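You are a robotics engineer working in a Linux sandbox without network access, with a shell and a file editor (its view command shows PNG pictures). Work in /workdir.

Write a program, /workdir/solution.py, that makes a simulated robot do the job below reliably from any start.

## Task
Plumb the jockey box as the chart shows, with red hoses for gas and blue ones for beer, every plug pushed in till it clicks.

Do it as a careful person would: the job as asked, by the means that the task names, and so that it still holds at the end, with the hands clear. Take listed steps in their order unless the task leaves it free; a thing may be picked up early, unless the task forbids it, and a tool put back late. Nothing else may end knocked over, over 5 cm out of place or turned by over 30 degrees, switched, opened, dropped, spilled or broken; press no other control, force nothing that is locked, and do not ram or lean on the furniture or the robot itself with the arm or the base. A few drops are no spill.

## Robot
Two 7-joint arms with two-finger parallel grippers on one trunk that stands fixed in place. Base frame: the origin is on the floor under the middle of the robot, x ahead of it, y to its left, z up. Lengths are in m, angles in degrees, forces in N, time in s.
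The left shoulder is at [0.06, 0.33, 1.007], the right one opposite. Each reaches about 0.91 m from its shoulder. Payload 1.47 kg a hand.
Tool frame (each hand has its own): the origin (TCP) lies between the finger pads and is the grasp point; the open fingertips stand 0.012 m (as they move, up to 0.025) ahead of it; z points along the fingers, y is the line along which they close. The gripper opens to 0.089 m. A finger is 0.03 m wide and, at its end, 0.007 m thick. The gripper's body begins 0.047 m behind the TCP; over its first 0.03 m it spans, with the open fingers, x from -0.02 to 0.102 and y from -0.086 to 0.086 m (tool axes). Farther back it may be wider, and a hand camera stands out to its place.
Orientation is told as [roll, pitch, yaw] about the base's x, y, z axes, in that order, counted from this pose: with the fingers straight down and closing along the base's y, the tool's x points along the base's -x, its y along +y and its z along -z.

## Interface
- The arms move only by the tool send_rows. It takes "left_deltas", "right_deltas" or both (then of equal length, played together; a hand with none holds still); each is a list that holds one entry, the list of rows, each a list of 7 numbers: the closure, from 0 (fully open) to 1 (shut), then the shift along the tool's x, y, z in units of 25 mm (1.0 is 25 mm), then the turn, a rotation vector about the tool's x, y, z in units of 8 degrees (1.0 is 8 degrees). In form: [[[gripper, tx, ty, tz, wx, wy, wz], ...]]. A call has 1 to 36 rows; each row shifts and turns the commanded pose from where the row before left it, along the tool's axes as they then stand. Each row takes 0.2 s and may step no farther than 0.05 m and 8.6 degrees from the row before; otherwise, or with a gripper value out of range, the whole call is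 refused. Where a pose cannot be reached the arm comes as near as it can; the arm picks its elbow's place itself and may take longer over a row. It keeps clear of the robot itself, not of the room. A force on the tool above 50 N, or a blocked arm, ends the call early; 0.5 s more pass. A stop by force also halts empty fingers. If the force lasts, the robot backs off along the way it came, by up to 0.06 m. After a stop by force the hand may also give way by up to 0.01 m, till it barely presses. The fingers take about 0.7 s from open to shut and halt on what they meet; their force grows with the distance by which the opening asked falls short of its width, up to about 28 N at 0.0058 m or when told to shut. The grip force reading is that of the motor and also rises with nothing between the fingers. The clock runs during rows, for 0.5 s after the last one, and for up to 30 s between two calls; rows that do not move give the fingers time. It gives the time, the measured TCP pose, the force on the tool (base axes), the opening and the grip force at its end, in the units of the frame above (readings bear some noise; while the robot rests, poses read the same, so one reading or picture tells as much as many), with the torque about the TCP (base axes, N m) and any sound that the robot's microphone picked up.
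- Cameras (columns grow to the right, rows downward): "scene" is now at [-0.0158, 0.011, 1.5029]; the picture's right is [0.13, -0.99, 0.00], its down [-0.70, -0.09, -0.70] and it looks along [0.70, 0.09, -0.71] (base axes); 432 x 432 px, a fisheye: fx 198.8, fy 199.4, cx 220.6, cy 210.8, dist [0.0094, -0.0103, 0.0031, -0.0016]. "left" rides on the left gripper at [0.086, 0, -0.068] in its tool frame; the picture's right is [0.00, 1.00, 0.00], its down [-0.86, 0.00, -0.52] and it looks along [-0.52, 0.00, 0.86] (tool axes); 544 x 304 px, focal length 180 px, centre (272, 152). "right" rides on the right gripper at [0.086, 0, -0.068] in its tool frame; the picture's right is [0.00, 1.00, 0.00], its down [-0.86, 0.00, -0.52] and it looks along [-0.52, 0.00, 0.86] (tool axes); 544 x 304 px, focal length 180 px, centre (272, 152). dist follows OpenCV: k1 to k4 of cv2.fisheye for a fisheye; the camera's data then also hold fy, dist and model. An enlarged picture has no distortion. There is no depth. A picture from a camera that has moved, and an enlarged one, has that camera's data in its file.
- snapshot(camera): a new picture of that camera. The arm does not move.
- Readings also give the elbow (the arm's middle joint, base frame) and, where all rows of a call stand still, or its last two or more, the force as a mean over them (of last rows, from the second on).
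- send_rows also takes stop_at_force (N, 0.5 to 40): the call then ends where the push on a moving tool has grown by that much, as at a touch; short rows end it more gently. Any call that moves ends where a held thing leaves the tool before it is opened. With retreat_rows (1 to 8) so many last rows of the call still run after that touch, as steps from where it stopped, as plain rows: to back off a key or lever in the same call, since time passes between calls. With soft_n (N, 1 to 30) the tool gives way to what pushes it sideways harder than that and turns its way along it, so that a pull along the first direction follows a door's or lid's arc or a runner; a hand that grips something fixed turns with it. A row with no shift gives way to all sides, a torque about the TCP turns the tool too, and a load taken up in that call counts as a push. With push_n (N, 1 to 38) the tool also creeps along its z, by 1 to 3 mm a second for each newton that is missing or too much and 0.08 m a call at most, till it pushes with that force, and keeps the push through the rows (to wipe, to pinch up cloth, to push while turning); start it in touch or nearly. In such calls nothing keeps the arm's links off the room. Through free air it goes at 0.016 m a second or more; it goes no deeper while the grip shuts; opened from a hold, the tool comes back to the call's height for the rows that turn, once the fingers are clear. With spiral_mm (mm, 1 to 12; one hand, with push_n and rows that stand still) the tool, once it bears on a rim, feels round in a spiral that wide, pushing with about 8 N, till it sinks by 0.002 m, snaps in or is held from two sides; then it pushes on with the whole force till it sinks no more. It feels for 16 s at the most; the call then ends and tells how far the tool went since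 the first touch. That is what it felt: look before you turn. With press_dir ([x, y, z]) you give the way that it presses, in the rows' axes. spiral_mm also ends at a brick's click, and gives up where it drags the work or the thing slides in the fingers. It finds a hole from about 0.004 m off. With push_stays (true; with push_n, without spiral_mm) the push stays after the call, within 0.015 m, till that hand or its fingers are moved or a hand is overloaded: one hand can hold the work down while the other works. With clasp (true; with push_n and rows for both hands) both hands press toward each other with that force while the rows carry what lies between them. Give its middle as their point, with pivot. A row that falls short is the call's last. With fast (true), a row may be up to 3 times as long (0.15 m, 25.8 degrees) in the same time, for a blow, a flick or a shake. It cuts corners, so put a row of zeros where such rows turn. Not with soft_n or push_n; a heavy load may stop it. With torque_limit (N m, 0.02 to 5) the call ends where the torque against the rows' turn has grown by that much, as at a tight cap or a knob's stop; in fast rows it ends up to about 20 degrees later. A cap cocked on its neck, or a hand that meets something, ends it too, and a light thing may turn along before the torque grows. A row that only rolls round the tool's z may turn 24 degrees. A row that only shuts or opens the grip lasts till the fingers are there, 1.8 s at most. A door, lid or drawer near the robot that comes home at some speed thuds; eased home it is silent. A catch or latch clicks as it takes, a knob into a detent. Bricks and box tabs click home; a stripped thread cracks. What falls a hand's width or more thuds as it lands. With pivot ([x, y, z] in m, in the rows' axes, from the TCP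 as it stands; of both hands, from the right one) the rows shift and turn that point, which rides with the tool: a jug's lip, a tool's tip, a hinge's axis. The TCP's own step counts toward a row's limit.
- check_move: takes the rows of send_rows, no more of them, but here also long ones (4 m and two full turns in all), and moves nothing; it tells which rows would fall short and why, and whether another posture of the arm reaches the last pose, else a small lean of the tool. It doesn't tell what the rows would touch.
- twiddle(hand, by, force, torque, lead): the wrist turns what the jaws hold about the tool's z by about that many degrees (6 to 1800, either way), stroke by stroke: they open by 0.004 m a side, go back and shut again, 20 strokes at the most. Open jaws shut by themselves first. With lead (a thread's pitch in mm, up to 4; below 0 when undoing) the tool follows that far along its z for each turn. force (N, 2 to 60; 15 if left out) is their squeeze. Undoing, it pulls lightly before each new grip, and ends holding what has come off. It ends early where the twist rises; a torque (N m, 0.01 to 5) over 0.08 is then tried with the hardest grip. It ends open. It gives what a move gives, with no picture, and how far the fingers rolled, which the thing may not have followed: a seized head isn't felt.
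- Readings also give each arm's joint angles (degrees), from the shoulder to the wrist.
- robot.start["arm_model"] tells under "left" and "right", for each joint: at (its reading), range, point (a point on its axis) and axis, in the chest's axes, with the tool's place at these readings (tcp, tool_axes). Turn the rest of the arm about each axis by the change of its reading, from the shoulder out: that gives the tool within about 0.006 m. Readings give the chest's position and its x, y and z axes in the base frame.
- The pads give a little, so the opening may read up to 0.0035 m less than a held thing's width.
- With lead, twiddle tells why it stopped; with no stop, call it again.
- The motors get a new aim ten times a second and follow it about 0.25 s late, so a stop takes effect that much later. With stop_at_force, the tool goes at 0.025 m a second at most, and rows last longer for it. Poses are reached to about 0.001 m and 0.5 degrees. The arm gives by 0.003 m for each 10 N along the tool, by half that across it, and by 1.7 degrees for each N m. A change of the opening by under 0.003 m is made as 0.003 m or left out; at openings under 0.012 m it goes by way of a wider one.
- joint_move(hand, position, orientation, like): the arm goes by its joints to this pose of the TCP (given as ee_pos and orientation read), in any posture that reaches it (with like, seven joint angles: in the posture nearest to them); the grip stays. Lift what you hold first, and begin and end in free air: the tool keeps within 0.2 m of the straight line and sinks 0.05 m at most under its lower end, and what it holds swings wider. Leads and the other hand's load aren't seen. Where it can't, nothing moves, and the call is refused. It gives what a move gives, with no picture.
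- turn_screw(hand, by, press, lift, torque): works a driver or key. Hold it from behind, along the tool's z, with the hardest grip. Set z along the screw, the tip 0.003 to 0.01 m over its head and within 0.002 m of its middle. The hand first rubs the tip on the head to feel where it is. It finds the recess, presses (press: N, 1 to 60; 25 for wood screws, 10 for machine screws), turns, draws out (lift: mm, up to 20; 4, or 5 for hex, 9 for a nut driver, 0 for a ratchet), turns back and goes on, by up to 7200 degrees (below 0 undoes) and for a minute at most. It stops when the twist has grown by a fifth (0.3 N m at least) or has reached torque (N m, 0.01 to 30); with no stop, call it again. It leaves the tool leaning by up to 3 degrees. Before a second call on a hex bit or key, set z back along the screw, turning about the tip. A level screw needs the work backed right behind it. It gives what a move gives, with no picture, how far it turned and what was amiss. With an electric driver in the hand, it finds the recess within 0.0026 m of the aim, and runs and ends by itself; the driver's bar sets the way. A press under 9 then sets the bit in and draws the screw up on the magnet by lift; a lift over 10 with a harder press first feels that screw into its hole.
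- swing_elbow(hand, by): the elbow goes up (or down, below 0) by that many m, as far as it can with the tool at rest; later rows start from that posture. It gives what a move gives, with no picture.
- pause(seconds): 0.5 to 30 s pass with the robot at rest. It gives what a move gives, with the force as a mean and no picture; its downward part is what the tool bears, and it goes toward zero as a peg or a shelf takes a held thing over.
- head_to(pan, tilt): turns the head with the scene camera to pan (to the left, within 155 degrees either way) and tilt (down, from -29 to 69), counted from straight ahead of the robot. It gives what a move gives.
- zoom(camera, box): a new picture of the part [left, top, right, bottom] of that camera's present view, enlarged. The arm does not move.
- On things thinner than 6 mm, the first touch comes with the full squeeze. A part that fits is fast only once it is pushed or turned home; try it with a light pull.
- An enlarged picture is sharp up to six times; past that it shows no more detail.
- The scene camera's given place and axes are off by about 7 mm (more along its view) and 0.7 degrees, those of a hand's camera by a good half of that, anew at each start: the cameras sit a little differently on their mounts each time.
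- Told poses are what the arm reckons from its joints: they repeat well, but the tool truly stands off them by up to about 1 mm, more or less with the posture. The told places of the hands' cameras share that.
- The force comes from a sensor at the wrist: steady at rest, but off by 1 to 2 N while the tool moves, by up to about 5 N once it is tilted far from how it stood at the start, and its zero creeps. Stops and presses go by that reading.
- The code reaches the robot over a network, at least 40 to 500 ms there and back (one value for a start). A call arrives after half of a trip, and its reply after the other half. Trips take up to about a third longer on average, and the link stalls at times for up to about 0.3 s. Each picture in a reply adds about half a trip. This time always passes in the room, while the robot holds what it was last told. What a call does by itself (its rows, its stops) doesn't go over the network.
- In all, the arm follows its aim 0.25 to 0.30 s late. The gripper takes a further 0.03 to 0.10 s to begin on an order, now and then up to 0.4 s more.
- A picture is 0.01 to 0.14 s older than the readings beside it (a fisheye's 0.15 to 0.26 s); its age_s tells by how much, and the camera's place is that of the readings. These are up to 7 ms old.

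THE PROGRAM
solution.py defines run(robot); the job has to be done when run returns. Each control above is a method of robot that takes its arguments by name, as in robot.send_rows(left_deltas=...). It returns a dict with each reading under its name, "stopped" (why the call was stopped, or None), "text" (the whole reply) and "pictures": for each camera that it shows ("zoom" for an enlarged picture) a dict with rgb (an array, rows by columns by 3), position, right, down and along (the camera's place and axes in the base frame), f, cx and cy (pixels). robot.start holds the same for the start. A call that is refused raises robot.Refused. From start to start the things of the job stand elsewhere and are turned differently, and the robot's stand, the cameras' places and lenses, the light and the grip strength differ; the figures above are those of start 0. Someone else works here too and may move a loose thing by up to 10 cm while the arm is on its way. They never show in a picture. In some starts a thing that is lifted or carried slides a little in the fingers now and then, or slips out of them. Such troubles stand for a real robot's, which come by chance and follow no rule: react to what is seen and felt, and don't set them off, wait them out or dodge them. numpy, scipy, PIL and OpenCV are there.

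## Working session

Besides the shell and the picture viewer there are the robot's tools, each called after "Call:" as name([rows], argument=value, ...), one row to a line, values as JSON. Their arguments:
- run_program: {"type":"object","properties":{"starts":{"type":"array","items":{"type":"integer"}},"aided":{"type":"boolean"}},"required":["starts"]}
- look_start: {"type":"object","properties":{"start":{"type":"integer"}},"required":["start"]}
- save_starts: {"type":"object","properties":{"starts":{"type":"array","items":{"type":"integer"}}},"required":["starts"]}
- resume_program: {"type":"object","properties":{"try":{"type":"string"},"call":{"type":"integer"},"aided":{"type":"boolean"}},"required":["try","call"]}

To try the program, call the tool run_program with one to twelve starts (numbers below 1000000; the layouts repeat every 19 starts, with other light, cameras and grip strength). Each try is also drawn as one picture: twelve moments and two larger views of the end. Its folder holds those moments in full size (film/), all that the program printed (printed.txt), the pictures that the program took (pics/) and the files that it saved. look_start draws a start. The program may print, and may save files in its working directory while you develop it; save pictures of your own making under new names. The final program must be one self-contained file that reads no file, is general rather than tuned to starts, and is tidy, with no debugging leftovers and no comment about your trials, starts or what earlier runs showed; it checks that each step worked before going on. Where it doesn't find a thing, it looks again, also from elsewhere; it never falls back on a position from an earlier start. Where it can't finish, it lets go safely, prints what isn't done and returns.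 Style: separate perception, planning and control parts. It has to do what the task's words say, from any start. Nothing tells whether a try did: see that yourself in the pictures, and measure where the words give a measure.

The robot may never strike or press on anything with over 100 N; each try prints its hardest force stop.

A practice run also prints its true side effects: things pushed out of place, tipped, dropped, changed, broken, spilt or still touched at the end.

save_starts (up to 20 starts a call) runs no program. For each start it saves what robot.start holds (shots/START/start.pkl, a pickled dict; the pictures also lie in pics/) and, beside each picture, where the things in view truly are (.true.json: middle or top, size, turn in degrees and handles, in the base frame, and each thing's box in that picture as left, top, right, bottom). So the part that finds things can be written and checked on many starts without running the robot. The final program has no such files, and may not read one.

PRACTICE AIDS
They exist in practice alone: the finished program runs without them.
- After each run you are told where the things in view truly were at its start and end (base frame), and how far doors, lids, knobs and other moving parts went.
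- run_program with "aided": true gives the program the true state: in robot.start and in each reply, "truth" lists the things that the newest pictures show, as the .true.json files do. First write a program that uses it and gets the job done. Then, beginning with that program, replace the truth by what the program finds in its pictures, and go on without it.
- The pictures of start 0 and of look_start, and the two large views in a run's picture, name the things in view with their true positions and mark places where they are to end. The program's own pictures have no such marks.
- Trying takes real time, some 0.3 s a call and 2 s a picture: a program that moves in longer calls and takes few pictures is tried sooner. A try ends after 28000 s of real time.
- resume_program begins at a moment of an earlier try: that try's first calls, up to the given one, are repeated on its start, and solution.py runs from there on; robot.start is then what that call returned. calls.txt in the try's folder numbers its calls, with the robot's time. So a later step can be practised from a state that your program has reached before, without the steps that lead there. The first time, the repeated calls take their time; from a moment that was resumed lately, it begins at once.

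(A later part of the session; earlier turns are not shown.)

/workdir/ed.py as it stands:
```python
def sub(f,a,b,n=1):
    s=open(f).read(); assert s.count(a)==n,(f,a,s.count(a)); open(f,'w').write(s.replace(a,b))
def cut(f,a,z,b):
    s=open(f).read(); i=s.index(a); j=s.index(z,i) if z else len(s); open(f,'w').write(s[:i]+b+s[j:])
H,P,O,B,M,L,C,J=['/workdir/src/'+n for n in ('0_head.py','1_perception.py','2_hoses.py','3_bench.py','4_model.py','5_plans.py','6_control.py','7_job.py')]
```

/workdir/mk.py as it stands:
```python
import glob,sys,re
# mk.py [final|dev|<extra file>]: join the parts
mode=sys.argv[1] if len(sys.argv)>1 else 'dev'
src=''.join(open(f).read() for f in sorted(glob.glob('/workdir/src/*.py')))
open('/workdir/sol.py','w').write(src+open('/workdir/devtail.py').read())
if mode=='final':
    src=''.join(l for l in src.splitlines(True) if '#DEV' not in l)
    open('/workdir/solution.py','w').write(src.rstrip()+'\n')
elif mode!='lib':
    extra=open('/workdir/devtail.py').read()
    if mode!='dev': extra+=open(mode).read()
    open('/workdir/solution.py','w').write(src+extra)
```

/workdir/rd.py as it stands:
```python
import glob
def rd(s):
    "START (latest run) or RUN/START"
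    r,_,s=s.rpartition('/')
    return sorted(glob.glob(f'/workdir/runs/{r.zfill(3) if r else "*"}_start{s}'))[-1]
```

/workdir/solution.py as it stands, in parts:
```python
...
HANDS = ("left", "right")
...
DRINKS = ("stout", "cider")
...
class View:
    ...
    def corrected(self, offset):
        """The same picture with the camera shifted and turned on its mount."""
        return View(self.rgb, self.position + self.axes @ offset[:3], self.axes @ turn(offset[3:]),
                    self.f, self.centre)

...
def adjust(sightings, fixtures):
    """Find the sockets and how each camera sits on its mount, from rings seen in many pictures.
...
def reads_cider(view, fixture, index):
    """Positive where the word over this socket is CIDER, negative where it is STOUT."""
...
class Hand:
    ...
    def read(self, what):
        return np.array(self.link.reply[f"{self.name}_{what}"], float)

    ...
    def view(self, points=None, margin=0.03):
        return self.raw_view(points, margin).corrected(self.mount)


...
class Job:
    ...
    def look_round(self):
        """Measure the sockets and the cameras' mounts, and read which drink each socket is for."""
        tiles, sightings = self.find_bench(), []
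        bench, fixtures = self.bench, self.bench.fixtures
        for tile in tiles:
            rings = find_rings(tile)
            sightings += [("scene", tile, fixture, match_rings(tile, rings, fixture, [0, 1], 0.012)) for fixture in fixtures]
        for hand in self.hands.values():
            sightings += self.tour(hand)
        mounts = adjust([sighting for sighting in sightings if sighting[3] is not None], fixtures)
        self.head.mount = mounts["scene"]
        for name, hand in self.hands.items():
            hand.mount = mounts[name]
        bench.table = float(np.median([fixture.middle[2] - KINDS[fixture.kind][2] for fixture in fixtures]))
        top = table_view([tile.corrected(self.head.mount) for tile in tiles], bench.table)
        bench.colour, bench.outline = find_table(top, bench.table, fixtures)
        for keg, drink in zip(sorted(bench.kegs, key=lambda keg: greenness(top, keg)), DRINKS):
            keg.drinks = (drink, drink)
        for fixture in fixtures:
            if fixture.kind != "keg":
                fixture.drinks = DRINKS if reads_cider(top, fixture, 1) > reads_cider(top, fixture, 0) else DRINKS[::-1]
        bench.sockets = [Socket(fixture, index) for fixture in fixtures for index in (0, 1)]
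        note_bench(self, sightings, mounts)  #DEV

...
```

```bash
cd /workdir && cat src/0_head.py && cat src/1_perception.py
```

```text
"""Plumb the jockey box: regulator -red- keg GAS and keg BEER -blue- jockey box, for stout and cider.

The file has four parts: perception (pictures to sockets, plugs and hoses), planning (what to
take, with which hand, along which way), control (moves and force work) and the job itself.
All lengths are in metres and all places in the robot's base frame.
"""
import functools
import itertools
from collections import Counter
from contextlib import contextmanager, suppress
from dataclasses import dataclass, field, replace

import cv2
import numpy as np
from scipy import ndimage, optimize, sparse
from scipy.sparse import csgraph
from scipy.spatial import cKDTree
from scipy.spatial.transform import Rotation

HANDS = ("left", "right")
SIDE = {"left": 1.0, "right": -1.0}
COLOURS = ("red", "blue")
DRINKS = ("stout", "cider")
UP = np.array([0.0, 0.0, 1.0])
NOTHING = np.zeros((0, 3))

# A plug along its axis, counted from the front face of its body.
STEM_END, BODY_END, FERRULE_END = 0.016, -0.030, -0.039
BODY_RADIUS, FERRULE_RADIUS = 0.0085, 0.0055
HOLD_DISTANCE = -0.019
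HOSE_RADIUS, HOSE_LENGTH = 0.004, 0.650
LINE_POINTS = 76

# For each kind of fixture: the colours of its two sockets, their spacing and their height.
KINDS = {
    "regulator": (("red", "red"), 0.064, 0.052),
    "box": (("blue", "blue"), 0.070, 0.060),
    "keg": (("red", "blue"), 0.052, 0.166),
}
# Their shapes as blocks: front and rear (counted from the sockets), width and height.
BLOCKS = {"regulator": [(0.0, 0.16, 0.15, 0.135), (0.018, 0.16, 0.15, 0.27)], "box": [(0.0, 0.35, 0.26, 0.27)]}
RING_RADIUS = 0.013
KEG_RADIUS = 0.073
# The block on a keg's top: how deep it is, and how far its middle lies behind the sockets.
KEG_BLOCK_DEPTH, KEG_BLOCK_OFFSET = 0.057, 0.0065


class Trouble(Exception):
    """A step did not work out; the robot is free to try again."""


def unit(v):
    v = np.asarray(v, float)
    return v / (np.linalg.norm(v, axis=-1, keepdims=True) + 1e-12)


def heading(angle):
    """The level unit vector at this angle from straight ahead, or one for each of many."""
    return np.stack([np.cos(angle), np.sin(angle), np.zeros_like(angle)], -1)


def bearing(v):
    return float(np.arctan2(v[1], v[0]))


def wrap(angle):
    return (angle + np.pi) % (2 * np.pi) - np.pi


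def turn(rotvec):
    return Rotation.from_rotvec(rotvec).as_matrix()


def rotvec_of(matrix):
    return Rotation.from_matrix(matrix).as_rotvec()


def arc_lengths(points):
    return np.r_[0.0, np.cumsum(np.linalg.norm(np.diff(points, axis=0), axis=1))]


def points_along(line, runs):
    """The points that lie so far along a line."""
    return np.stack([np.interp(runs, arc_lengths(line), column) for column in np.transpose(line)], -1)


def resampled(line, step):
    """Points along a line, evenly spaced by at most `step`."""
    length = arc_lengths(line)[-1]
    return points_along(line, np.linspace(0, length, int(length / step) + 2))


def ramp(x, low, high):
    return np.clip((x - low) / (high - low), 0.0, 1.0)


# ======================================================================================
# Perception
# ======================================================================================

@dataclass
class View:
    """A pinhole picture; the columns of `axes` are its right, down and along directions."""
    rgb: np.ndarray
    position: np.ndarray
    axes: np.ndarray
    f: float
    centre: np.ndarray

    @classmethod
    def of(cls, picture):
        axes = np.column_stack([picture["right"], picture["down"], picture["along"]])
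        return cls(picture["rgb"], np.array(picture["position"], float),
                   Rotation.from_matrix(axes).as_matrix(), picture["f"],
                   np.array([picture["cx"], picture["cy"]]) - 0.5)

    def corrected(self, offset):
        """The same picture with the camera shifted and turned on its mount."""
        return View(self.rgb, self.position + self.axes @ offset[:3], self.axes @ turn(offset[3:]),
                    self.f, self.centre)

    def project(self, points):
        local = (np.asarray(points) - self.position) @ self.axes
        return self.centre + self.f * local[..., :2] / np.maximum(local[..., 2:], 1e-3)

    def ray(self, pixels):
        flat = (np.asarray(pixels, float) - self.centre) / self.f
        return unit(np.concatenate([flat, np.ones_like(flat[..., :1])], -1) @ self.axes.T)

    def on_plane(self, pixels, point, normal):
        ray = self.ray(pixels)
        return self.position + ray * (((point - self.position) @ normal) / (ray @ normal))[..., None]

    def at_height(self, pixels, height):
        return self.on_plane(pixels, height * UP, UP)


def sample(image, pixels):
    """The image's values at these (column, row) places; zero outside of it."""
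    pixels = np.asarray(pixels)
    return ndimage.map_coordinates(image, [pixels[..., 1], pixels[..., 0]], order=1, mode="constant")


def top_view(views, height, x_range, y_range, step):
    """Join pictures from one place into a map of the level plane at this height (ahead is up)."""
    position = views[0].position
    shape = (int((x_range[1] - x_range[0]) / step), int((y_range[1] - y_range[0]) / step))
    top = View(None, position, np.array([[0.0, -1, 0], [-1, 0, 0], [0, 0, -1]]),
               (position[2] - height) / step,
               np.array([y_range[1] - position[1], x_range[1] - position[0]]) / step)
    total, weight = np.zeros(shape + (3,), np.float32), np.full(shape, 1e-6, np.float32)

    def lens(view):
        return np.array([[view.f, 0, view.centre[0]], [0, view.f, view.centre[1]], [0, 0, 1]])

    for view in views:
        mapping = lens(view) @ view.axes.T @ top.axes @ np.linalg.inv(lens(top))
        inside = np.pad(np.ones(np.subtract(view.rgb.shape[:2], 2), np.uint8), 1)
        fade = np.minimum(cv2.distanceTransform(inside, cv2.DIST_C, 3), 12)
        flags = cv2.INTER_LINEAR | cv2.WARP_INVERSE_MAP
        share = cv2.warpPerspective(fade, mapping, shape[::-1], flags=flags)
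        total += share[..., None] * cv2.warpPerspective(view.rgb, mapping, shape[::-1], flags=flags)
        weight += share
    top.rgb = (total / weight[..., None]).astype(np.uint8)
    return top


def channels(rgb):
    return np.moveaxis(cv2.GaussianBlur(rgb.astype(np.float32), (0, 0), 0.7) + 10, -1, 0)


def colour_map(rgb, colour):
    """How surely each pixel has the colour of the red or the blue parts, from 0 to 1."""
    r, g, b = channels(rgb)
    if colour == "red":
        return ramp(np.log(r / g) - np.abs(np.log(g / b)), 0.15, 0.55) * ramp(r - g, 15, 40)
    return ramp(np.log(b / r), 0.15, 0.55) * ramp(np.log(b / g), 0.05, 0.25) * ramp(b - r, 10, 35)


def white_map(rgb, table_colour):
    """How surely each pixel has the pale grey of a plug's stem rather than the table's colour."""
    r, g, b = channels(rgb)
    table = np.asarray(table_colour, float) + 10
    paler = np.log(b / r) - np.log(table[2] / table[0])
    coloured = colour_map(rgb, "red") + colour_map(rgb, "blue")
    return ramp(paler, 0.12, 0.32) * ramp(g / table[1], 0.35, 0.6) * (1 - np.minimum(coloured, 1))


# ---- Sockets and fixtures ------------------------------------------------------------

@dataclass
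class Ring:
    colour: str
    pixel: np.ndarray
    width: float


def find_rings(view):
    """The free sockets in a picture: coloured discs with a dark hole in the middle."""
    rings = []
    for colour in COLOURS:
        level = colour_map(view.rgb, colour)
        r, g, b = channels(view.rgb)
        chroma = r - g if colour == "red" else b - r
        outlines, _ = cv2.findContours((level > 0.5).astype(np.uint8), cv2.RETR_CCOMP, cv2.CHAIN_APPROX_NONE)
        for outline in outlines:
            if len(outline) < 24 or cv2.contourArea(outline, True) > 0:
                continue
            middle, sizes, angle = cv2.fitEllipse(outline)
            if not 0.3 * max(sizes) < min(sizes) or not max(sizes) < 200:
                continue
            spin = turn([0, 0, np.radians(angle)])[:2, :2]

            def radius(pixels):
                return np.linalg.norm((pixels - middle) @ spin / (np.array(sizes) / 2), axis=-1)

            if np.percentile(np.abs(radius(outline[:, 0]) - 1), 90) > 0.05 + 1.2 / min(sizes):
                continue
            span = np.arange(-int(max(sizes) / 2), int(max(sizes) / 2) + 1)
            pixels = np.round(middle) + np.stack(np.meshgrid(span, span), -1).reshape(-1, 2)
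            away, value = radius(pixels), sample(chroma, pixels)
            band, core = value[(away > 0.6) & (away < 0.85)], value[away < 0.25]
            if not len(core) or np.mean(core) > 0.55 * np.median(band) or np.percentile(band, 10) < 0.5 * np.median(band):
                continue
            hole = ramp(value / np.median(band), 0.85, 0.35) * (away < 0.7)
            rings.append(Ring(colour, hole @ pixels / hole.sum(), max(sizes) + 1))
    return rings


@dataclass(eq=False)
class Fixture:
    """A keg, the regulator or the jockey box, placed by its two sockets."""
    kind: str
    points: np.ndarray
    drinks: tuple = ()

    @property
    def colours(self):
        return KINDS[self.kind][0]

    @property
    def middle(self):
        return self.points.mean(0)

    @property
    def back(self):
        """The level direction from its front to its back."""
        return unit(np.cross(self.points[0] - self.points[1], UP))

    @property
    def inward(self):
        """The direction in which a plug goes in."""
        return -UP if self.kind == "keg" else self.back


def find_fixtures(view):
    """Pair the rings up into fixtures; the table's height follows from the rings' spacing."""
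    rings = find_rings(view)
    best = None
    for table in np.arange(0.55, 0.95, 0.004):
        pairs = []
        for kind, (colours, spacing, height) in KINDS.items():
            for pair in itertools.permutations(rings, 2):
                if (pair[0].colour, pair[1].colour) != colours:
                    continue
                points = view.at_height([ring.pixel for ring in pair], table + height)
                error = np.linalg.norm(points[0] - points[1]) / spacing - 1
                if abs(error) < 0.1 and (kind == "keg" or points[0, 1] > points[1, 1]):
                    pairs.append((error ** 2, Fixture(kind, points)))
        cost = sum(error - 0.01 for error, _ in pairs)
        if best is None or cost < best[0]:
            best = (cost, table, [fixture for _, fixture in pairs])
    return best[2], best[1]


def match_rings(view, rings, fixture, wanted, reach):
    """The pixels of these sockets of a fixture, which may stand off by `reach`; None if not seen."""
    points = fixture.points[wanted]
    scale = view.f / max((points.mean(0) - view.position) @ view.axes[:, 2], 1e-3)
    choices = [[ring.pixel for ring in rings if ring.colour == fixture.colours[index]
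                and 0.7 < ring.width / (2 * RING_RADIUS * scale) < 1.9] for index in wanted]
    best, least = None, 1.0
    for pixels in itertools.product(*choices):
        errors = (pixels - view.project(points)) / scale
        misfit = max(np.linalg.norm(errors.mean(0)) / reach, np.linalg.norm(errors[0] - errors[-1]) / (0.004 + 0.3 * reach))
        if misfit < least:
            best, least = np.array(pixels), misfit
    return best


def locate_ring(view, point, normal, colour, reach):
    """Where in its panel a ring truly lies, even if partly hidden, and how well it shows."""
    step, across = 0.0004, unit(np.cross(normal, view.axes[:, 1]))
    directions = np.array([across, np.cross(normal, across)]) * step
    inner, outer = int((RING_RADIUS + 0.003) / step), int((RING_RADIUS + 0.003 + reach) / step)
    grid = np.stack(np.meshgrid(*[np.arange(-outer, outer + 1)] * 2), -1)
    level = sample(colour_map(view.rgb, colour), view.project(point + grid @ directions))
    radius = step * np.hypot(*np.meshgrid(*[np.arange(-inner, inner + 1)] * 2))
    zones = (radius < 0.0046, (radius > 0.0052) & (radius < RING_RADIUS), (radius > RING_RADIUS) & (radius < RING_RADIUS + 0.003))
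    pattern = sum(weight * zone / zone.sum() for weight, zone in zip((-0.6, 1.0, -0.7), zones))
    fit = cv2.matchTemplate(level.astype(np.float32), pattern.astype(np.float32), cv2.TM_CCORR)
    best = np.argwhere(fit > fit.max() - 0.02).mean(0)[::-1]
    return point + (best - (outer - inner)) @ directions, float(fit.max())


def adjust(sightings, fixtures):
    """Find the sockets and how each camera sits on its mount, from rings seen in many pictures.

    A sighting is (camera, view, fixture, pixels). The fixtures are moved to the best places;
    the cameras' offsets are returned.
    """
    cameras = ("scene",) + HANDS
    spread = np.array([[0.008] * 3 + [0.012] * 3] + [[0.004] * 3 + [0.007] * 3] * 2).ravel()
    first = np.array([fixture.points for fixture in fixtures])
    spacings, heights = np.transpose([KINDS[fixture.kind][1:] for fixture in fixtures])

    def errors(x):
        offsets = dict(zip(cameras, (x[:18] * spread).reshape(3, 6)))
        points = first + 0.03 * x[18:].reshape(first.shape)
        across, tables = points[:, 0] - points[:, 1], points[:, :, 2].mean(1) - heights
        out = [0.7 * x, across[:, 2] / 0.002, (np.linalg.norm(across, axis=1) - spacings) / 0.0003, (tables - tables.mean()) / 0.002]
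        for camera, view, fixture, pixels in sightings:
            view, pair = view.corrected(offsets[camera]), points[fixtures.index(fixture)]
            depth = (pair.mean(0) - view.position) @ view.axes[:, 2]
            out.append(((view.project(pair) - pixels) / view.f * depth / 0.0007).ravel())
        return np.concatenate(out)

    x = optimize.least_squares(errors, np.zeros(18 + first.size), loss="soft_l1", max_nfev=60).x
    for fixture, points in zip(fixtures, first + 0.03 * x[18:].reshape(first.shape)):
        fixture.points = points
    return dict(zip(cameras, (x[:18] * spread).reshape(3, 6)))


def lettering(ink):
    """A word's ink, cut to its extent and brought to a fixed size and contrast."""
    rows, columns = np.flatnonzero(ink.mean(1) > 0.08), np.flatnonzero(ink.mean(0) > 0.05)
    if not len(rows) or not len(columns):
        return np.zeros(16 * 72)
    word = cv2.resize(ink[rows[0]:rows[-1] + 1, columns[0]:columns[-1] + 1], (72, 16), interpolation=cv2.INTER_AREA)
    word = cv2.GaussianBlur(word, (0, 0), 1.0).ravel()
    return unit(word - word.mean())


def reads_cider(view, fixture, index):
    """Positive where the word over this socket is CIDER, negative where it is STOUT."""
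    right = np.cross(fixture.back, UP)
    across, above = np.meshgrid(np.arange(-0.029, 0.029, 0.0004), np.arange(0.036, 0.015, -0.0004))
    ring = locate_ring(view, fixture.points[index], fixture.inward, fixture.colours[index], 0.014)[0]
    points = ring + across[..., None] * right + above[..., None] * UP
    patch = sample(view.rgb.mean(-1).astype(np.float32), view.project(points))
    seen = lettering(ramp(patch / max(np.percentile(patch, 80), 1), 0.85, 0.45).astype(np.float32))
    scores = []
    for word in ("CIDER", "STOUT"):
        ink = np.zeros((80, 260), np.uint8)
        cv2.putText(ink, word, (10, 60), cv2.FONT_HERSHEY_SIMPLEX, 2, 255, 7)
        scores.append(seen @ lettering(ink.astype(np.float32) / 255))
    return scores[0] - scores[1]


def greenness(view, keg):
    """The share of green on a keg's label; the chart and the labels show cider in green."""
    facing = bearing(view.position - keg.middle)
    points = [keg.middle + KEG_RADIUS * heading(facing + angle) - depth * UP
              for angle in np.linspace(-0.7, 0.7, 15) for depth in np.linspace(0.085, 0.145, 8)]
    r, g, b = (sample(channel, view.project(points)) for channel in channels(view.rgb))
    return float(np.mean((g > 1.1 * r) & (g > 1.3 * b)))


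# ---- The table and the plugs ---------------------------------------------------------

def find_table(top, height, fixtures):
    """The table's colour and its outline (a convex polygon)."""
    front = np.mean([fixture.middle for fixture in fixtures], 0)
    spots = np.array([[front[0] - x, front[1] + y, height]
                      for x in np.linspace(0.08, 0.2, 10) for y in np.linspace(-0.3, 0.3, 30)])
    r, g, b = channels(top.rgb)
    colour = np.array([np.median(sample(channel, top.project(spots))) for channel in (r, g, b)])
    like = (np.abs(np.log(b / r * colour[0] / colour[2])) < 0.2) & (g > 0.6 * colour[1])
    like = cv2.morphologyEx(like.astype(np.uint8), cv2.MORPH_OPEN, np.ones((9, 9)))
    like = cv2.morphologyEx(like, cv2.MORPH_CLOSE, np.ones((25, 25)))
    outlines, _ = cv2.findContours(like, cv2.RETR_EXTERNAL, cv2.CHAIN_APPROX_SIMPLE)
    hull = cv2.approxPolyDP(cv2.convexHull(max(outlines, key=cv2.contourArea)), 2, True)[:, 0]
    return colour - 10, top.at_height(hull, height)[:, :2]


@dataclass(eq=False)
class Plug:
    """A loose plug: the middle of its body's front face and the direction of its stem."""
    colour: str
    face: np.ndarray
    axis: np.ndarray
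    score: float = 0.0

    def at(self, distance):
        return self.face + distance * self.axis


def plug_pattern():
    """Points on and by a lying plug, as (along, across, up) from the middle of its face."""
    def patch(along, across, up):
        return np.array(list(itertools.product(along, across, [up])))

    body_run = np.linspace(BODY_END + 0.004, -0.003, 6)
    return {
        "core": patch(np.r_[BODY_END + 0.002, body_run, -0.001], [-0.002, 0.002], BODY_RADIUS),
        "flank": patch(body_run, [-0.0068, 0.0068], 0.001),
        "beside": patch(body_run, [-0.0135, 0.0135], 0.0),
        "stem": patch(np.linspace(0.006, STEM_END - 0.002, 5), [-0.0015, 0.0015], 0.003),
        "ferrule": patch([BODY_END - 0.004, BODY_END - 0.006], [-0.002, 0, 0.002], FERRULE_RADIUS),
        "hose": patch(np.linspace(FERRULE_END - 0.016, FERRULE_END - 0.005, 4), [-0.0012, 0.0012], 0.001),
    }


def find_plugs(top, table, colour, table_colour):
    """The lying plugs of one colour in a top view, the clearest first."""
    level, white = colour_map(top.rgb, colour), white_map(top.rgb, table_colour)
    height, pattern = table + BODY_RADIUS, plug_pattern()
    step = (top.position[2] - height) / top.f

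    def score(poses):
        x, y, cos, sin = poses[:, :1], poses[:, 1:2], np.cos(poses[:, 2:]), np.sin(poses[:, 2:])

        def mean(image, part):
            along, across, up = (pattern[part] - [BODY_END / 2, 0, 0]).T
            points = np.broadcast_arrays(x + along * cos - across * sin, y + along * sin + across * cos, height + up)
            return sample(image, top.project(np.stack(points, -1))).mean(1)

        return (0.2 * mean(level, "core") + 0.25 * mean(level, "flank") - 0.1 * mean(level, "beside")
                + 0.25 * mean(white, "stem") + 0.15 * (1 - mean(level, "ferrule")) + 0.15 * mean(level, "hose"))

    size = int(0.013 / step) | 1
    thick = cv2.blur(level, (size, size)) > 0.8
    stride = max(1, round(0.002 / step))
    spots = top.at_height(np.argwhere(thick[::stride, ::stride])[:, ::-1] * stride, height)[:, :2]
    if not len(spots):
        return []
    angles = np.radians(np.arange(0, 360, 15))
    poses = np.column_stack([np.repeat(spots, len(angles), 0), np.tile(angles, len(spots))])
    scores, plugs = score(poses), []
    nudges = np.array(list(itertools.product((0, -1, 1), repeat=3))) * [0.001, 0.001, 0.06]
    while scores.max() > 0.6 and len(plugs) < 20:
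        pose = poses[scores.argmax()]
        scores[(np.linalg.norm(poses[:, :2] - pose[:2], axis=1) < 0.014) & (np.cos(poses[:, 2] - pose[2]) > -0.5)] = 0
        for scale in (1, 1, 1, 0.5, 0.5):
            near = pose + scale * nudges
            pose = near[score(near).argmax()]
        near = pose + np.array(list(itertools.product(np.linspace(-1, 1, 7), repeat=3))) * [0.003, 0.003, 0.15]
        pose = np.average(near, axis=0, weights=np.exp(60 * score(near)))
        axis = heading(pose[2])
        plugs.append(Plug(colour, np.r_[pose[:2], height] - BODY_END / 2 * axis, axis, float(score(pose[None])[0])))
    plugs.sort(key=lambda plug: -plug.score)
    return [plug for i, plug in enumerate(plugs)
            if all(np.linalg.norm(plug.at(BODY_END / 2) - other.at(BODY_END / 2)) > 0.014 for other in plugs[:i])]


def plug_arc(along, radius, span, flats=False):
    """Points over the top of a round or an eight-sided part of a plug, as (along, across, up)."""
    angles = np.radians(np.linspace(-span, span, 13))
    radius = radius / np.cos((angles + np.pi / 8) % (np.pi / 4) - np.pi / 8) ** flats
    return np.column_stack([np.full(13, along), radius * np.sin(angles), radius * np.cos(angles)])


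def find_held_plug(view, colour, middle, axes):
    """How a plug between the fingers is off from lying along axes[:, 0] with its middle here.

    Gives its shift along these axes, its tilt (tip down) and how well it shows.
    """
    picture = cv2.GaussianBlur(np.log(view.rgb.astype(np.float32) + 15), (0, 0), 0.8)
    slope = np.sqrt(sum(cv2.Sobel(picture, -1, *order, scale=0.125) ** 2 for order in ((0, 1), (1, 0))).sum(-1))
    edges, level = slope / (slope + 0.08), colour_map(view.rgb, colour)
    edges -= cv2.GaussianBlur(edges, (0, 0), 6)
    outline = np.vstack([plug_arc(-0.001, BODY_RADIUS, 50, True)] * 2
                        + [plug_arc(BODY_END + 0.0044, BODY_RADIUS, 50, True), plug_arc(BODY_END, 0.00755, 65, True),
                           plug_arc(BODY_END, 0.00505, 85), plug_arc(FERRULE_END, 0.00505, 95), plug_arc(FERRULE_END, 0.0035, 85)])
    coloured = np.vstack([plug_arc(BODY_END, 0.0065, 70), plug_arc(FERRULE_END, 0.0025, 80), plug_arc(-0.004, 0.008, 40)])
    plain = np.vstack([plug_arc(BODY_END - 0.004, 0.005, 25), plug_arc(0, 0.0102, 40)])
    spread = np.array([0.004, 0.0015, 0.004, 0.2])

    def score(offsets, sharp):
        frames = axes @ Rotation.from_euler("y", offsets[:, 3]).as_matrix()

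        def mean(image, points):
            points = np.einsum("nij,pj->npi", frames, points - [BODY_END / 2, 0, 0])
            return sample(image, view.project((middle + offsets[:, :3] @ axes.T)[:, None] + points)).mean(1)

        return (mean(sharp, outline) + 0.1 * (mean(level, coloured) - mean(level, plain))
                - 0.003 * np.sum((offsets / spread) ** 2, axis=1) - 0.01 * (offsets[:, 2] / 0.005) ** 4
                - 0.006 * np.log1p((offsets[:, 0] / 0.001) ** 2) - 0.012 * np.log1p((offsets[:, 3] / 0.05) ** 2))

    chance = np.random.default_rng(0)
    offsets = chance.normal(size=(20000, 4)) * spread
    for blur in (2.5, 2.0, 1.5, 1.0, 0.7, 0.5, 0.5):
        scores = score(offsets, cv2.GaussianBlur(edges, (0, 0), blur))
        best = offsets[np.argsort(-scores)[:60]]
        offsets = np.vstack([best, best[chance.integers(60, size=2000)]
                             + 0.6 * (best[chance.integers(60, size=2000)] - best[chance.integers(60, size=2000)])])
    return best[0, :3], best[0, 3], float(scores.max())
```

```bash
cd /workdir && cat src/6_control.py && cat t39.py && cat devtail.py
```

```text
# ======================================================================================
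# Control
# ======================================================================================

FULL_OPENING = 0.0888
PARK_POSTURE = (40, -65, -30, 130, -30, 110, -115)
CAMERA_PLACE = np.array([0.086, 0.0, -0.068])
CAMERA_AXES = np.array([[0.0, 1.0, 0.0], [-0.855, 0.0, -0.519], [-0.519, 0.0, 0.855]]).T


class Link:
    """Gives the robot its orders and keeps the newest readings."""

    def __init__(self, robot):
        self.robot, self.reply, self.clicks = robot, robot.start, 0

    def order(self, control, **arguments):
        try:
            self.reply = getattr(self.robot, control)(**arguments)
        except self.robot.Refused as refusal:
            raise Trouble(f"the robot refused a move ({refusal})")
        self.clicks += "snap" in self.reply["text"] or "click" in self.reply["text"]

    @property
    def stopped(self):
        return self.reply["stopped"]

    @property
    def touched(self):
        """Whether the last move was ended by a force."""
        return "force" in (self.stopped or "")


class Hand:
    """One arm with its gripper and its camera."""

    def __init__(self, link, name):
        self.link, self.robot, self.name = link, link.robot, name
        self.pose, self.closure = park_pose(name), 0.0
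        self.mount = np.zeros(6)

    def read(self, what):
        return np.array(self.link.reply[f"{self.name}_{what}"], float)

    @property
    def tool(self):
        return self.read("ee_pos"), Rotation.from_euler("xyz", self.read("orientation"), degrees=True).as_matrix() @ FINGERS_DOWN

    @property
    def point(self):
        """The measured place of the point between the fingertips."""
        tcp, axes = self.tool
        return tcp + axes @ HOLD_POINT

    @property
    def force(self):
        return self.read("ft_force")

    @property
    def load(self):
        return np.array([self.force, self.read("torque")])

    @property
    def holds_plug(self):
        return 0.0135 < self.read("width") < 0.0195

    @property
    def holds_hose(self):
        return 0.002 < self.read("width") < 0.0105

    @property
    def here(self):
        """The measured pose; `pose` is the one last asked for."""
        pitch, roll, yaw = Rotation.from_matrix(self.tool[1] @ FINGERS_DOWN).as_euler("yxz")
        return pose_at(self.point, self.pose[3] + wrap(yaw - self.pose[3]), pitch, roll)

    @property
    def is_parked(self):
        return np.linalg.norm(self.point - park_pose(self.name)[:3]) < 0.02

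    def rows(self, poses):
        (tcp, axes), rows = self.tool, []
        for next_tcp, next_axes in zip(*tool_of(poses)):
            shift, twist = (next_tcp - tcp) @ axes / 0.025, np.degrees(rotvec_of(axes.T @ next_axes)) / 8
            rows.append([self.closure, *shift.tolist(), *twist.tolist()])
            tcp, axes = next_tcp, next_axes
        return rows

    def send(self, rows, **options):
        send_together([self], [rows], **options)

    def reaches(self, waypoints):
        """Whether the arm could pass through these poses from where it is."""
        poses = through(self.pose, waypoints, step=0.3, twist=0.6)
        try:
            answer = self.robot.check_move(**{f"{self.name}_deltas": [self.rows(poses)]})
        except self.robot.Refused as refusal:
            note("   refused", refusal)  #DEV
            return False
        if "every row is in reach" not in answer["text"]: note("   check", len(poses), answer["text"][:300])  #DEV
        return "every row is in reach" in answer["text"]

    def distances(self, poses):
        """How far the hand is from each of these poses, turns counted in."""
        (tcp, axes), (tcps, all_axes) = self.tool, tool_of(poses)
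        return np.linalg.norm(tcps - tcp, axis=1) + 0.1 * np.linalg.norm(all_axes - axes, axis=(1, 2))

    def move(self, *waypoints, **options):
        return move_together([self], [waypoints], **options)

    def nudge(self, shift, twist=np.zeros(3)):
        """Shift and turn the hand's aim a little, whatever it presses on."""
        axes = self.tool[1]
        self.send([[self.closure, *(shift @ axes / 0.025).tolist(), *(np.degrees(twist @ axes) / 8).tolist()]])

    def go(self, *waypoints, **options):
        if not self.move(*waypoints, **options):
            raise Trouble(f"the {self.name} hand was stopped on its way")

    def jaws(self, opening):
        self.closure = float(np.clip(1 - opening / FULL_OPENING, 0, 1))
        self.send([[self.closure] + [0.0] * 6])

    def settle_in_park(self):
        """Go by the joints to the waiting posture."""
        self.pose = park_pose(self.name)
        tcp, axes = tool_of(self.pose)
        angles = Rotation.from_matrix(axes @ FINGERS_DOWN).as_euler("xyz", degrees=True)
        self.link.order("joint_move", hand=self.name, position=tcp.tolist(), orientation=angles.tolist(), like=list(PARK_POSTURE))

    def raw_view(self, points=None, margin=0.03):
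        """A picture from the hand's camera, enlarged round these points if any are given."""
        if points is None:
            return View.of(self.robot.snapshot(camera=self.name)["pictures"][self.name])
        tcp, axes = self.tool
        camera = View(None, tcp + axes @ CAMERA_PLACE, axes @ CAMERA_AXES, 180.0, np.array([272.0, 152.0]))
        pixels = camera.project(points)
        spare = margin * camera.f / np.linalg.norm(np.mean(points, 0) - camera.position)
        half = np.clip(np.max((np.ptp(pixels, axis=0) / 2 + spare) / camera.centre), 1 / 6, 1) * camera.centre
        middle = np.clip((pixels.min(0) + pixels.max(0)) / 2, half, 2 * camera.centre - half)
        box = np.round(np.r_[middle - half, middle + half]).astype(int).tolist()
        return View.of(self.robot.zoom(camera=self.name, box=box)["pictures"]["zoom"])

    def view(self, points=None, margin=0.03):
        return self.raw_view(points, margin).corrected(self.mount)


def send_together(hands, rows, **options):
    hands[0].link.order("send_rows", **{f"{hand.name}_deltas": [some] for hand, some in zip(hands, rows)}, **options)
    for hand in hands: trace(hand, options)  #DEV


def move_together(hands, ways, step=0.035, **options):
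    """Take the hands through their waypoints in step; True if nothing stopped them on the way."""
    poses = through(np.array([hand.here for hand in hands]), np.swapaxes(ways, 0, 1), step=step)
    for first in range(0, len(poses), 36):
        parts = np.swapaxes(poses[first:first + 36], 0, 1)
        send_together(hands, [hand.rows(part) for hand, part in zip(hands, parts)], **options)
        away = np.max([hand.distances(part) for hand, part in zip(hands, parts)], axis=0)
        arrived = away[-1] < 0.02 and not hands[0].link.stopped
        for hand, part in zip(hands, parts):
            hand.pose = part[-1 if arrived else away.argmin()]
        if not arrived:
            return False
    return True


class Head:
    """The scene camera, which looks the table over in enlarged tiles."""
    TILES = [(x, y) for y in (-0.31, 0.13) for x in (-0.88, -0.44, 0, 0.44, 0.88)]
    ANGLES = [(0, 57), (10, 53), (-10, 53), (0, 62)]

    def __init__(self, robot):
        self.robot, self.lens = robot, robot.start["pictures"]["scene"]
        self.mount, self.angles = np.zeros(6), itertools.cycle(self.ANGLES)

    def take_next_angle(self):
        pan, tilt = next(self.angles)
        self.robot.head_to(pan=pan, tilt=tilt)
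        self.robot.pause(seconds=0.5)

    def pixel(self, x, y):
        """Where the fisheye shows the direction (x, y, 1) of the camera's frame."""
        lens, slope = self.lens, np.hypot(x, y) + 1e-9
        angle = np.arctan(slope)
        angle *= 1 + sum(k * angle ** (2 * i + 2) for i, k in enumerate(lens["dist"]))
        return lens["cx"] + lens["f"] * angle * x / slope, lens["cy"] + lens["fy"] * angle * y / slope

    def tile(self, x, y, half=0.23):
        box = [self.pixel(x - half, y)[0], self.pixel(x, y - half)[1],
               self.pixel(x + half, y)[0], self.pixel(x, y + half)[1]]
        return View.of(self.robot.zoom(camera="scene", box=[round(edge) for edge in box])["pictures"]["zoom"])

    def raw_views(self):
        return [self.tile(x, y) for x, y in self.TILES]

    def views(self):
        return [view.corrected(self.mount) for view in self.raw_views()]
from t17 import *
import sys,re,multiprocessing as mp
def one(d):
    log=open(d+'/log.txt').read(); who=eval(re.search(r'^table \S+ (.*)$',log,re.M)[1]); old=re.search(r"^   box \(.*?\) (.*)$",log,re.M)[1]
    vs=[]
    for j in sorted(glob.glob(d+'/pics/*_zoom.json'))[:10+len(who)]:
        p=json.load(open(j)); p['rgb']=cv2.imread(j[:-4]+'png')[:,:,::-1].copy(); vs.append(View.of(p))
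    tiles=[v for v in vs if v.position[2]>1.4]; hv=[v for v in vs if v.position[2]<1.4]
    if len(tiles)!=10: return d+' skip'
    fx,t=find_fixtures(table_view(tiles,0.74)); S=[]
    for tile in tiles:
        r=find_rings(tile); S+=[('scene',tile,f,match_rings(tile,r,f,[0,1],0.012)) for f in fx]
    for (h,k,_),v in zip(who,hv):
        side=1 if h=='l' else -1; f=max((f for f in fx if f.kind[:3]==k),key=lambda f:side*f.middle[1])
        S.append(('left' if h=='l' else 'right',v,f,match_rings(v,find_rings(v),f,[0,1],0.06)))
    S=[s for s in S if s[3] is not None]; m=adjust(S,fx); t=np.median([f.middle[2]-KINDS[f.kind][2] for f in fx])
    top=table_view([x.corrected(m['scene']) for x in tiles],t); out=f'{d[-3:]} L{int(d.split("start")[1])%19:2d} t{t*1000:.1f} '
    for f in fx:
        if f.kind!='keg':
            views=[top]+[v.corrected(m[c]) for c,v,g,_ in S if g is f and c!='scene']
            out+=f'{f.kind[:3]} {(f.middle*1000).round(1).tolist()} '+' '.join(f'{reads_cider(v,f,0):.2f}/{reads_cider(v,f,1):.2f}' for v in views).replace('0.','.')+' | '
    g=sorted((f.middle[1],greenness(top,f)) for f in fx if f.kind=='keg')
    return out+f'g {g[0][1]:.2f} {g[1][1]:.2f}'
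with mp.Pool(2) as p:
    for l in sorted(p.map(one,sorted(glob.glob('runs/03[6-9]_*'))),key=lambda l:l[4:8]): print(l)


# ---------------- dev only
import pickle as _pk, time as _t
_LOG=open('log.txt','w') if __name__!='sol' else None
def note(*a):
    s=' '.join(str(x) for x in a)
    if _LOG: _LOG.write(s+'\n'); _LOG.flush()
def trace(h,options):
    r=h.link.reply
    extra=[l for l in r['text'].split('\n') if not l.startswith(('left_','right_','chest','head pan','time_s')) and 'joints allow' not in l and l.strip()]
    n=h.name
    note(f"   t{r['time_s']} {n[0]} {h.point.round(4).tolist()} {r[n+'_orientation']} F{r[n+'_ft_force']} T{r[n+'_torque']} w{r[n+'_width']} q{np.round(r[n+'_joint angles']).astype(int).tolist()}",options or '',extra or '')
def keep(name,obj):
    if _LOG: _pk.dump(obj,open(name+'.pkl','wb'))
def plain(v): return dict(rgb=v.rgb,position=v.position,axes=v.axes,f=v.f,centre=v.centre)
def note_bench(job,sightings,mounts):
    b=job.bench
    note('table',round(b.table,4),[(s[0][0],s[2].kind[:3],s[3] is not None) for s in sightings if s[0]!='scene'])
    note({c:(np.r_[o[:3]*1000,np.degrees(o[3:])]).round(1).tolist() for c,o in mounts.items()})
    for f in b.fixtures: note('  ',f.kind,f.drinks,(f.points*1000).round(1).tolist(),round(np.linalg.norm(f.points[0]-f.points[1])*1000,1))
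_N=[0]
def note_survey(job,top,sv):
    _N[0]+=1
    def nm(e): return 'none' if e is None else (f'P({e.face[0]:.2f},{e.face[1]:.2f},{np.degrees(bearing(e.axis)):.0f},{e.score:.2f})' if isinstance(e,Plug) else f'S({e.fixture.kind[:3]},{e.drink})')
    note(f'SURVEY {_N[0]} call {getattr(job.head.robot,"_n","")}',{},[f'{h.colour[0]} {nm(h.ends[0])}-{nm(h.ends[1])} {arc_lengths(h.path)[-1]:.3f} u{sum(c.lower is h for c in sv.crossings)}o{sum(c.upper is h for c in sv.crossings)}' for h in sv.hoses])
    if not _LOG: return
    a=top.rgb[:,:,::-1].copy()
    cv2.imwrite(f'top{_N[0]:02d}.png',a)
    for h,c in zip(sv.hoses,[(0,255,255),(255,0,255),(0,255,0),(255,255,255)]):
        cv2.polylines(a,[np.round(top.project(h.path)).astype(np.int32)],False,c,2)
    for p in sv.strands: cv2.circle(a,tuple(np.round(top.project([p[0],p[1],job.bench.table])).astype(int)),2,(0,0,0) if p[2]-job.bench.table<0.045 else (0,140,255),-1)
    for p in sv.plugs:
        u=np.round(top.project([p.at(-0.03),p.at(0.03)])).astype(int); cv2.arrowedLine(a,tuple(u[0]),tuple(u[1]),(0,0,0),2)
    cv2.imwrite(f'sv{_N[0]:02d}.jpg',a)
    b=job.bench
    keep(f'state{_N[0]:02d}',dict(top=dict(plain(top),rgb=None),table=b.table,colour=b.colour,outline=b.outline,fixtures=[(f.kind,f.points,f.drinks) for f in b.fixtures],filled=[s.filled for s in b.sockets],mounts={'scene':job.head.mount,**{n:h.mount for n,h in job.hands.items()}}))
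def plan_text(plan):
    out=[]
    for e in plan:
        g=e.grasp; d=np.degrees
        out.append(f"{g.hand[0].upper()} {g.colour[0]}{'' if g.plug else f' hose{g.behind:.2f}'}({g.pose[0]:.2f},{g.pose[1]:.2f},{d(g.pose[3]):.0f}"+(f",r{d(g.pose[5]):.0f}" if g.pose[5] else '')+(' flip' if g.flip else '')+(' TIP' if e.tipping else '')+(' HI' if not e.socket and len(e.carry)>2 else '')+f") o{g.opening*1000:.0f} -> "
          +(f"{e.socket.fixture.kind[:3]}-{e.socket.drink}@{d(e.carry[-1][3 if e.socket.on_keg else 5]):.0f}" if e.socket else f"({e.carry[-1][0]:.2f},{e.carry[-1][1]:.2f},{d(e.carry[-1][3]):.0f})"))
    return ' & '.join(out)
def note_plan(plan):
    note('PLAN',plan_text(plan))
_H=[0]
def note_held(hand,what,grip,v=None):
    _H[0]+=1
    v=v or hand.view([hand.point],0.03)
    keep(f'held{_H[0]:02d}',dict(view=plain(v),tool=hand.tool,lean=grip.lean,tip=grip.tip.copy(),what=what,width=hand.read('width'),hand=hand.name))
    note(f'   held{_H[0]:02d}',what,(grip.tip*1000).round(1),'call',getattr(hand.robot,'_n',''))
def load_bench(path):
    s=_pk.load(open(path,'rb'))
    b=Bench(s['table'],[Fixture(k,p,d) for k,p,d in s['fixtures']],s['colour'],s['outline'])
    b.sockets=[Socket(f,i) for f in b.fixtures for i in (0,1)]
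    for k,f in zip(b.sockets,s['filled']): k.filled=f
    return b,s
_S=[0,0]
def note_sight(view,grasp,found):
    _S[0]+=1
    if found: note(f'   sight{_S[0]:02d}',((found[0]-grasp.pose[:3])*1000).round(1),np.degrees(found[1]-grasp.pose[3]).round(1))
    else: note(f'   sight{_S[0]:02d} none')
    keep(f'sight{_S[0]:02d}',dict(view=plain(view),pose=grasp.pose,colour=grasp.colour,plug=grasp.plug is not None))
def note_scene(job):
    _S[1]+=1
    a=job.head.robot.zoom(camera='scene',box=[110,105,330,265])['pictures']['zoom']['rgb']
    cv2.imwrite(f'scene{_S[1]:02d}.jpg',a[:,:,::-1]); note(f'   scene{_S[1]:02d} call',getattr(job.head.robot,'_n',''))
def resume_job(robot,d,k):
    robot.start.setdefault('pictures',{})['scene']=robot.snapshot(camera='scene')['pictures']['scene']
    job=Job(robot)
    job.bench,s=load_bench(f'/workdir/runs/{d}/state{k:02d}.pkl')
    job.head.mount=s['mounts']['scene']
    for n,h in job.hands.items(): h.mount=s['mounts'][n]; h.pose=h.here; h.closure=1-h.read('width')/FULL_OPENING
    return job
```

```bash
cd /workdir && cat > e.py <<'EOF'
from ed import *
sub(J,'''        mounts = adjust([sighting for sighting in sightings if sighting[3] is not None], fixtures)
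''','''        sightings = [sighting for sighting in sightings if sighting[3] is not None]
        mounts = adjust(sightings, fixtures)
''')
sub(J,'''                fixture.drinks = DRINKS if reads_cider(top, fixture, 1) > reads_cider(top, fixture, 0) else DRINKS[::-1]
''','''                close_by = [view.corrected(mounts[camera]) for camera, view, seen, _ in sightings
                            if seen is fixture and camera in HANDS]
                fixture.drinks = read_panel([top] + close_by, fixture)
''')
sub(P,'''def greenness(view, keg):''','''def read_panel(views, fixture):
    """The drinks that are written over the left and the right socket of the regulator or the box."""
    cider_on_right = sum(reads_cider(view, fixture, 1) - reads_cider(view, fixture, 0) for view in views)
    return DRINKS if cider_on_right > 0 else DRINKS[::-1]


def greenness(view, keg):''')
EOF
python e.py && python mk.py dev && python -c "import ast;ast.parse(open('solution.py').read())" && rm -rf src_v11 && cp -r src src_v11 && cat sm.py && python -c "
for s in range(253,272): print(s, s%19, end='; ')"
```

```text
from rd import rd
import sys,re,glob
# short summary of logs
for d in sys.argv[1:]:
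    d=rd(d)
    print('==',d[-12:],end=''); out=''
    for l in open(d+'/log.txt'):
        l=l.rstrip()
        if l.startswith('SURVEY'):
            m=re.match(r'SURVEY (\d+) call (\d*) (\{.*?\})',l); c=list(eval(m[3].replace('inf','999')).values())
            out+=f'\n S{m[1]}@{m[2]}'+(f' c{c[0]:.0f},{c[1]:.0f}' if any(0<x<25 for x in c) else '')+(' NONE' if 'none' in l else '')
        elif l.startswith('PLAN'): out+=' '+l[5:].replace('0.','.').replace(' o32','').replace('@-0','').replace(' -> ','>')
        elif l.startswith('   mouth'): out+=' m'+l.split()[-1] if not 3<float(l.split()[-1])<8 else ''
        elif l.startswith('   pressed'):
            t=l.split(); out+=' P'+t[1]+('+' if t[2]=='True' else '-'+t[3])
        elif l.startswith('   ring'):
            t=l.split('plug')[1]; v=[float(x) for x in re.findall(r'-?\d+\.?\d*',t)]
            if float(l.split()[1])<0.6: out+=' r'+l.split()[1]
            if v[0]<0.24 or max(map(abs,v[1:4]))>3 or abs(v[4])>6: out+=' h'+re.sub(r'\s+',' ',t).strip()
        elif l.startswith('   check'): out+='x'
        elif l.startswith('   scene'): last=l.split()[0][5:]; out+=f' s{last}' if out.rstrip()[-1:]=='!' else ''
        elif not l.startswith(('   ','table','{')): out+=' !'+l.replace('TROUBLE ','').replace('the ','')[:60]+'!'
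    print(out)
253 6; 254 7; 255 8; 256 9; 257 10; 258 11; 259 12; 260 13; 261 14; 262 15; 263 16; 264 17; 265 18; 266 0; 267 1; 268 2; 269 3; 270 4; 271 5; 
```

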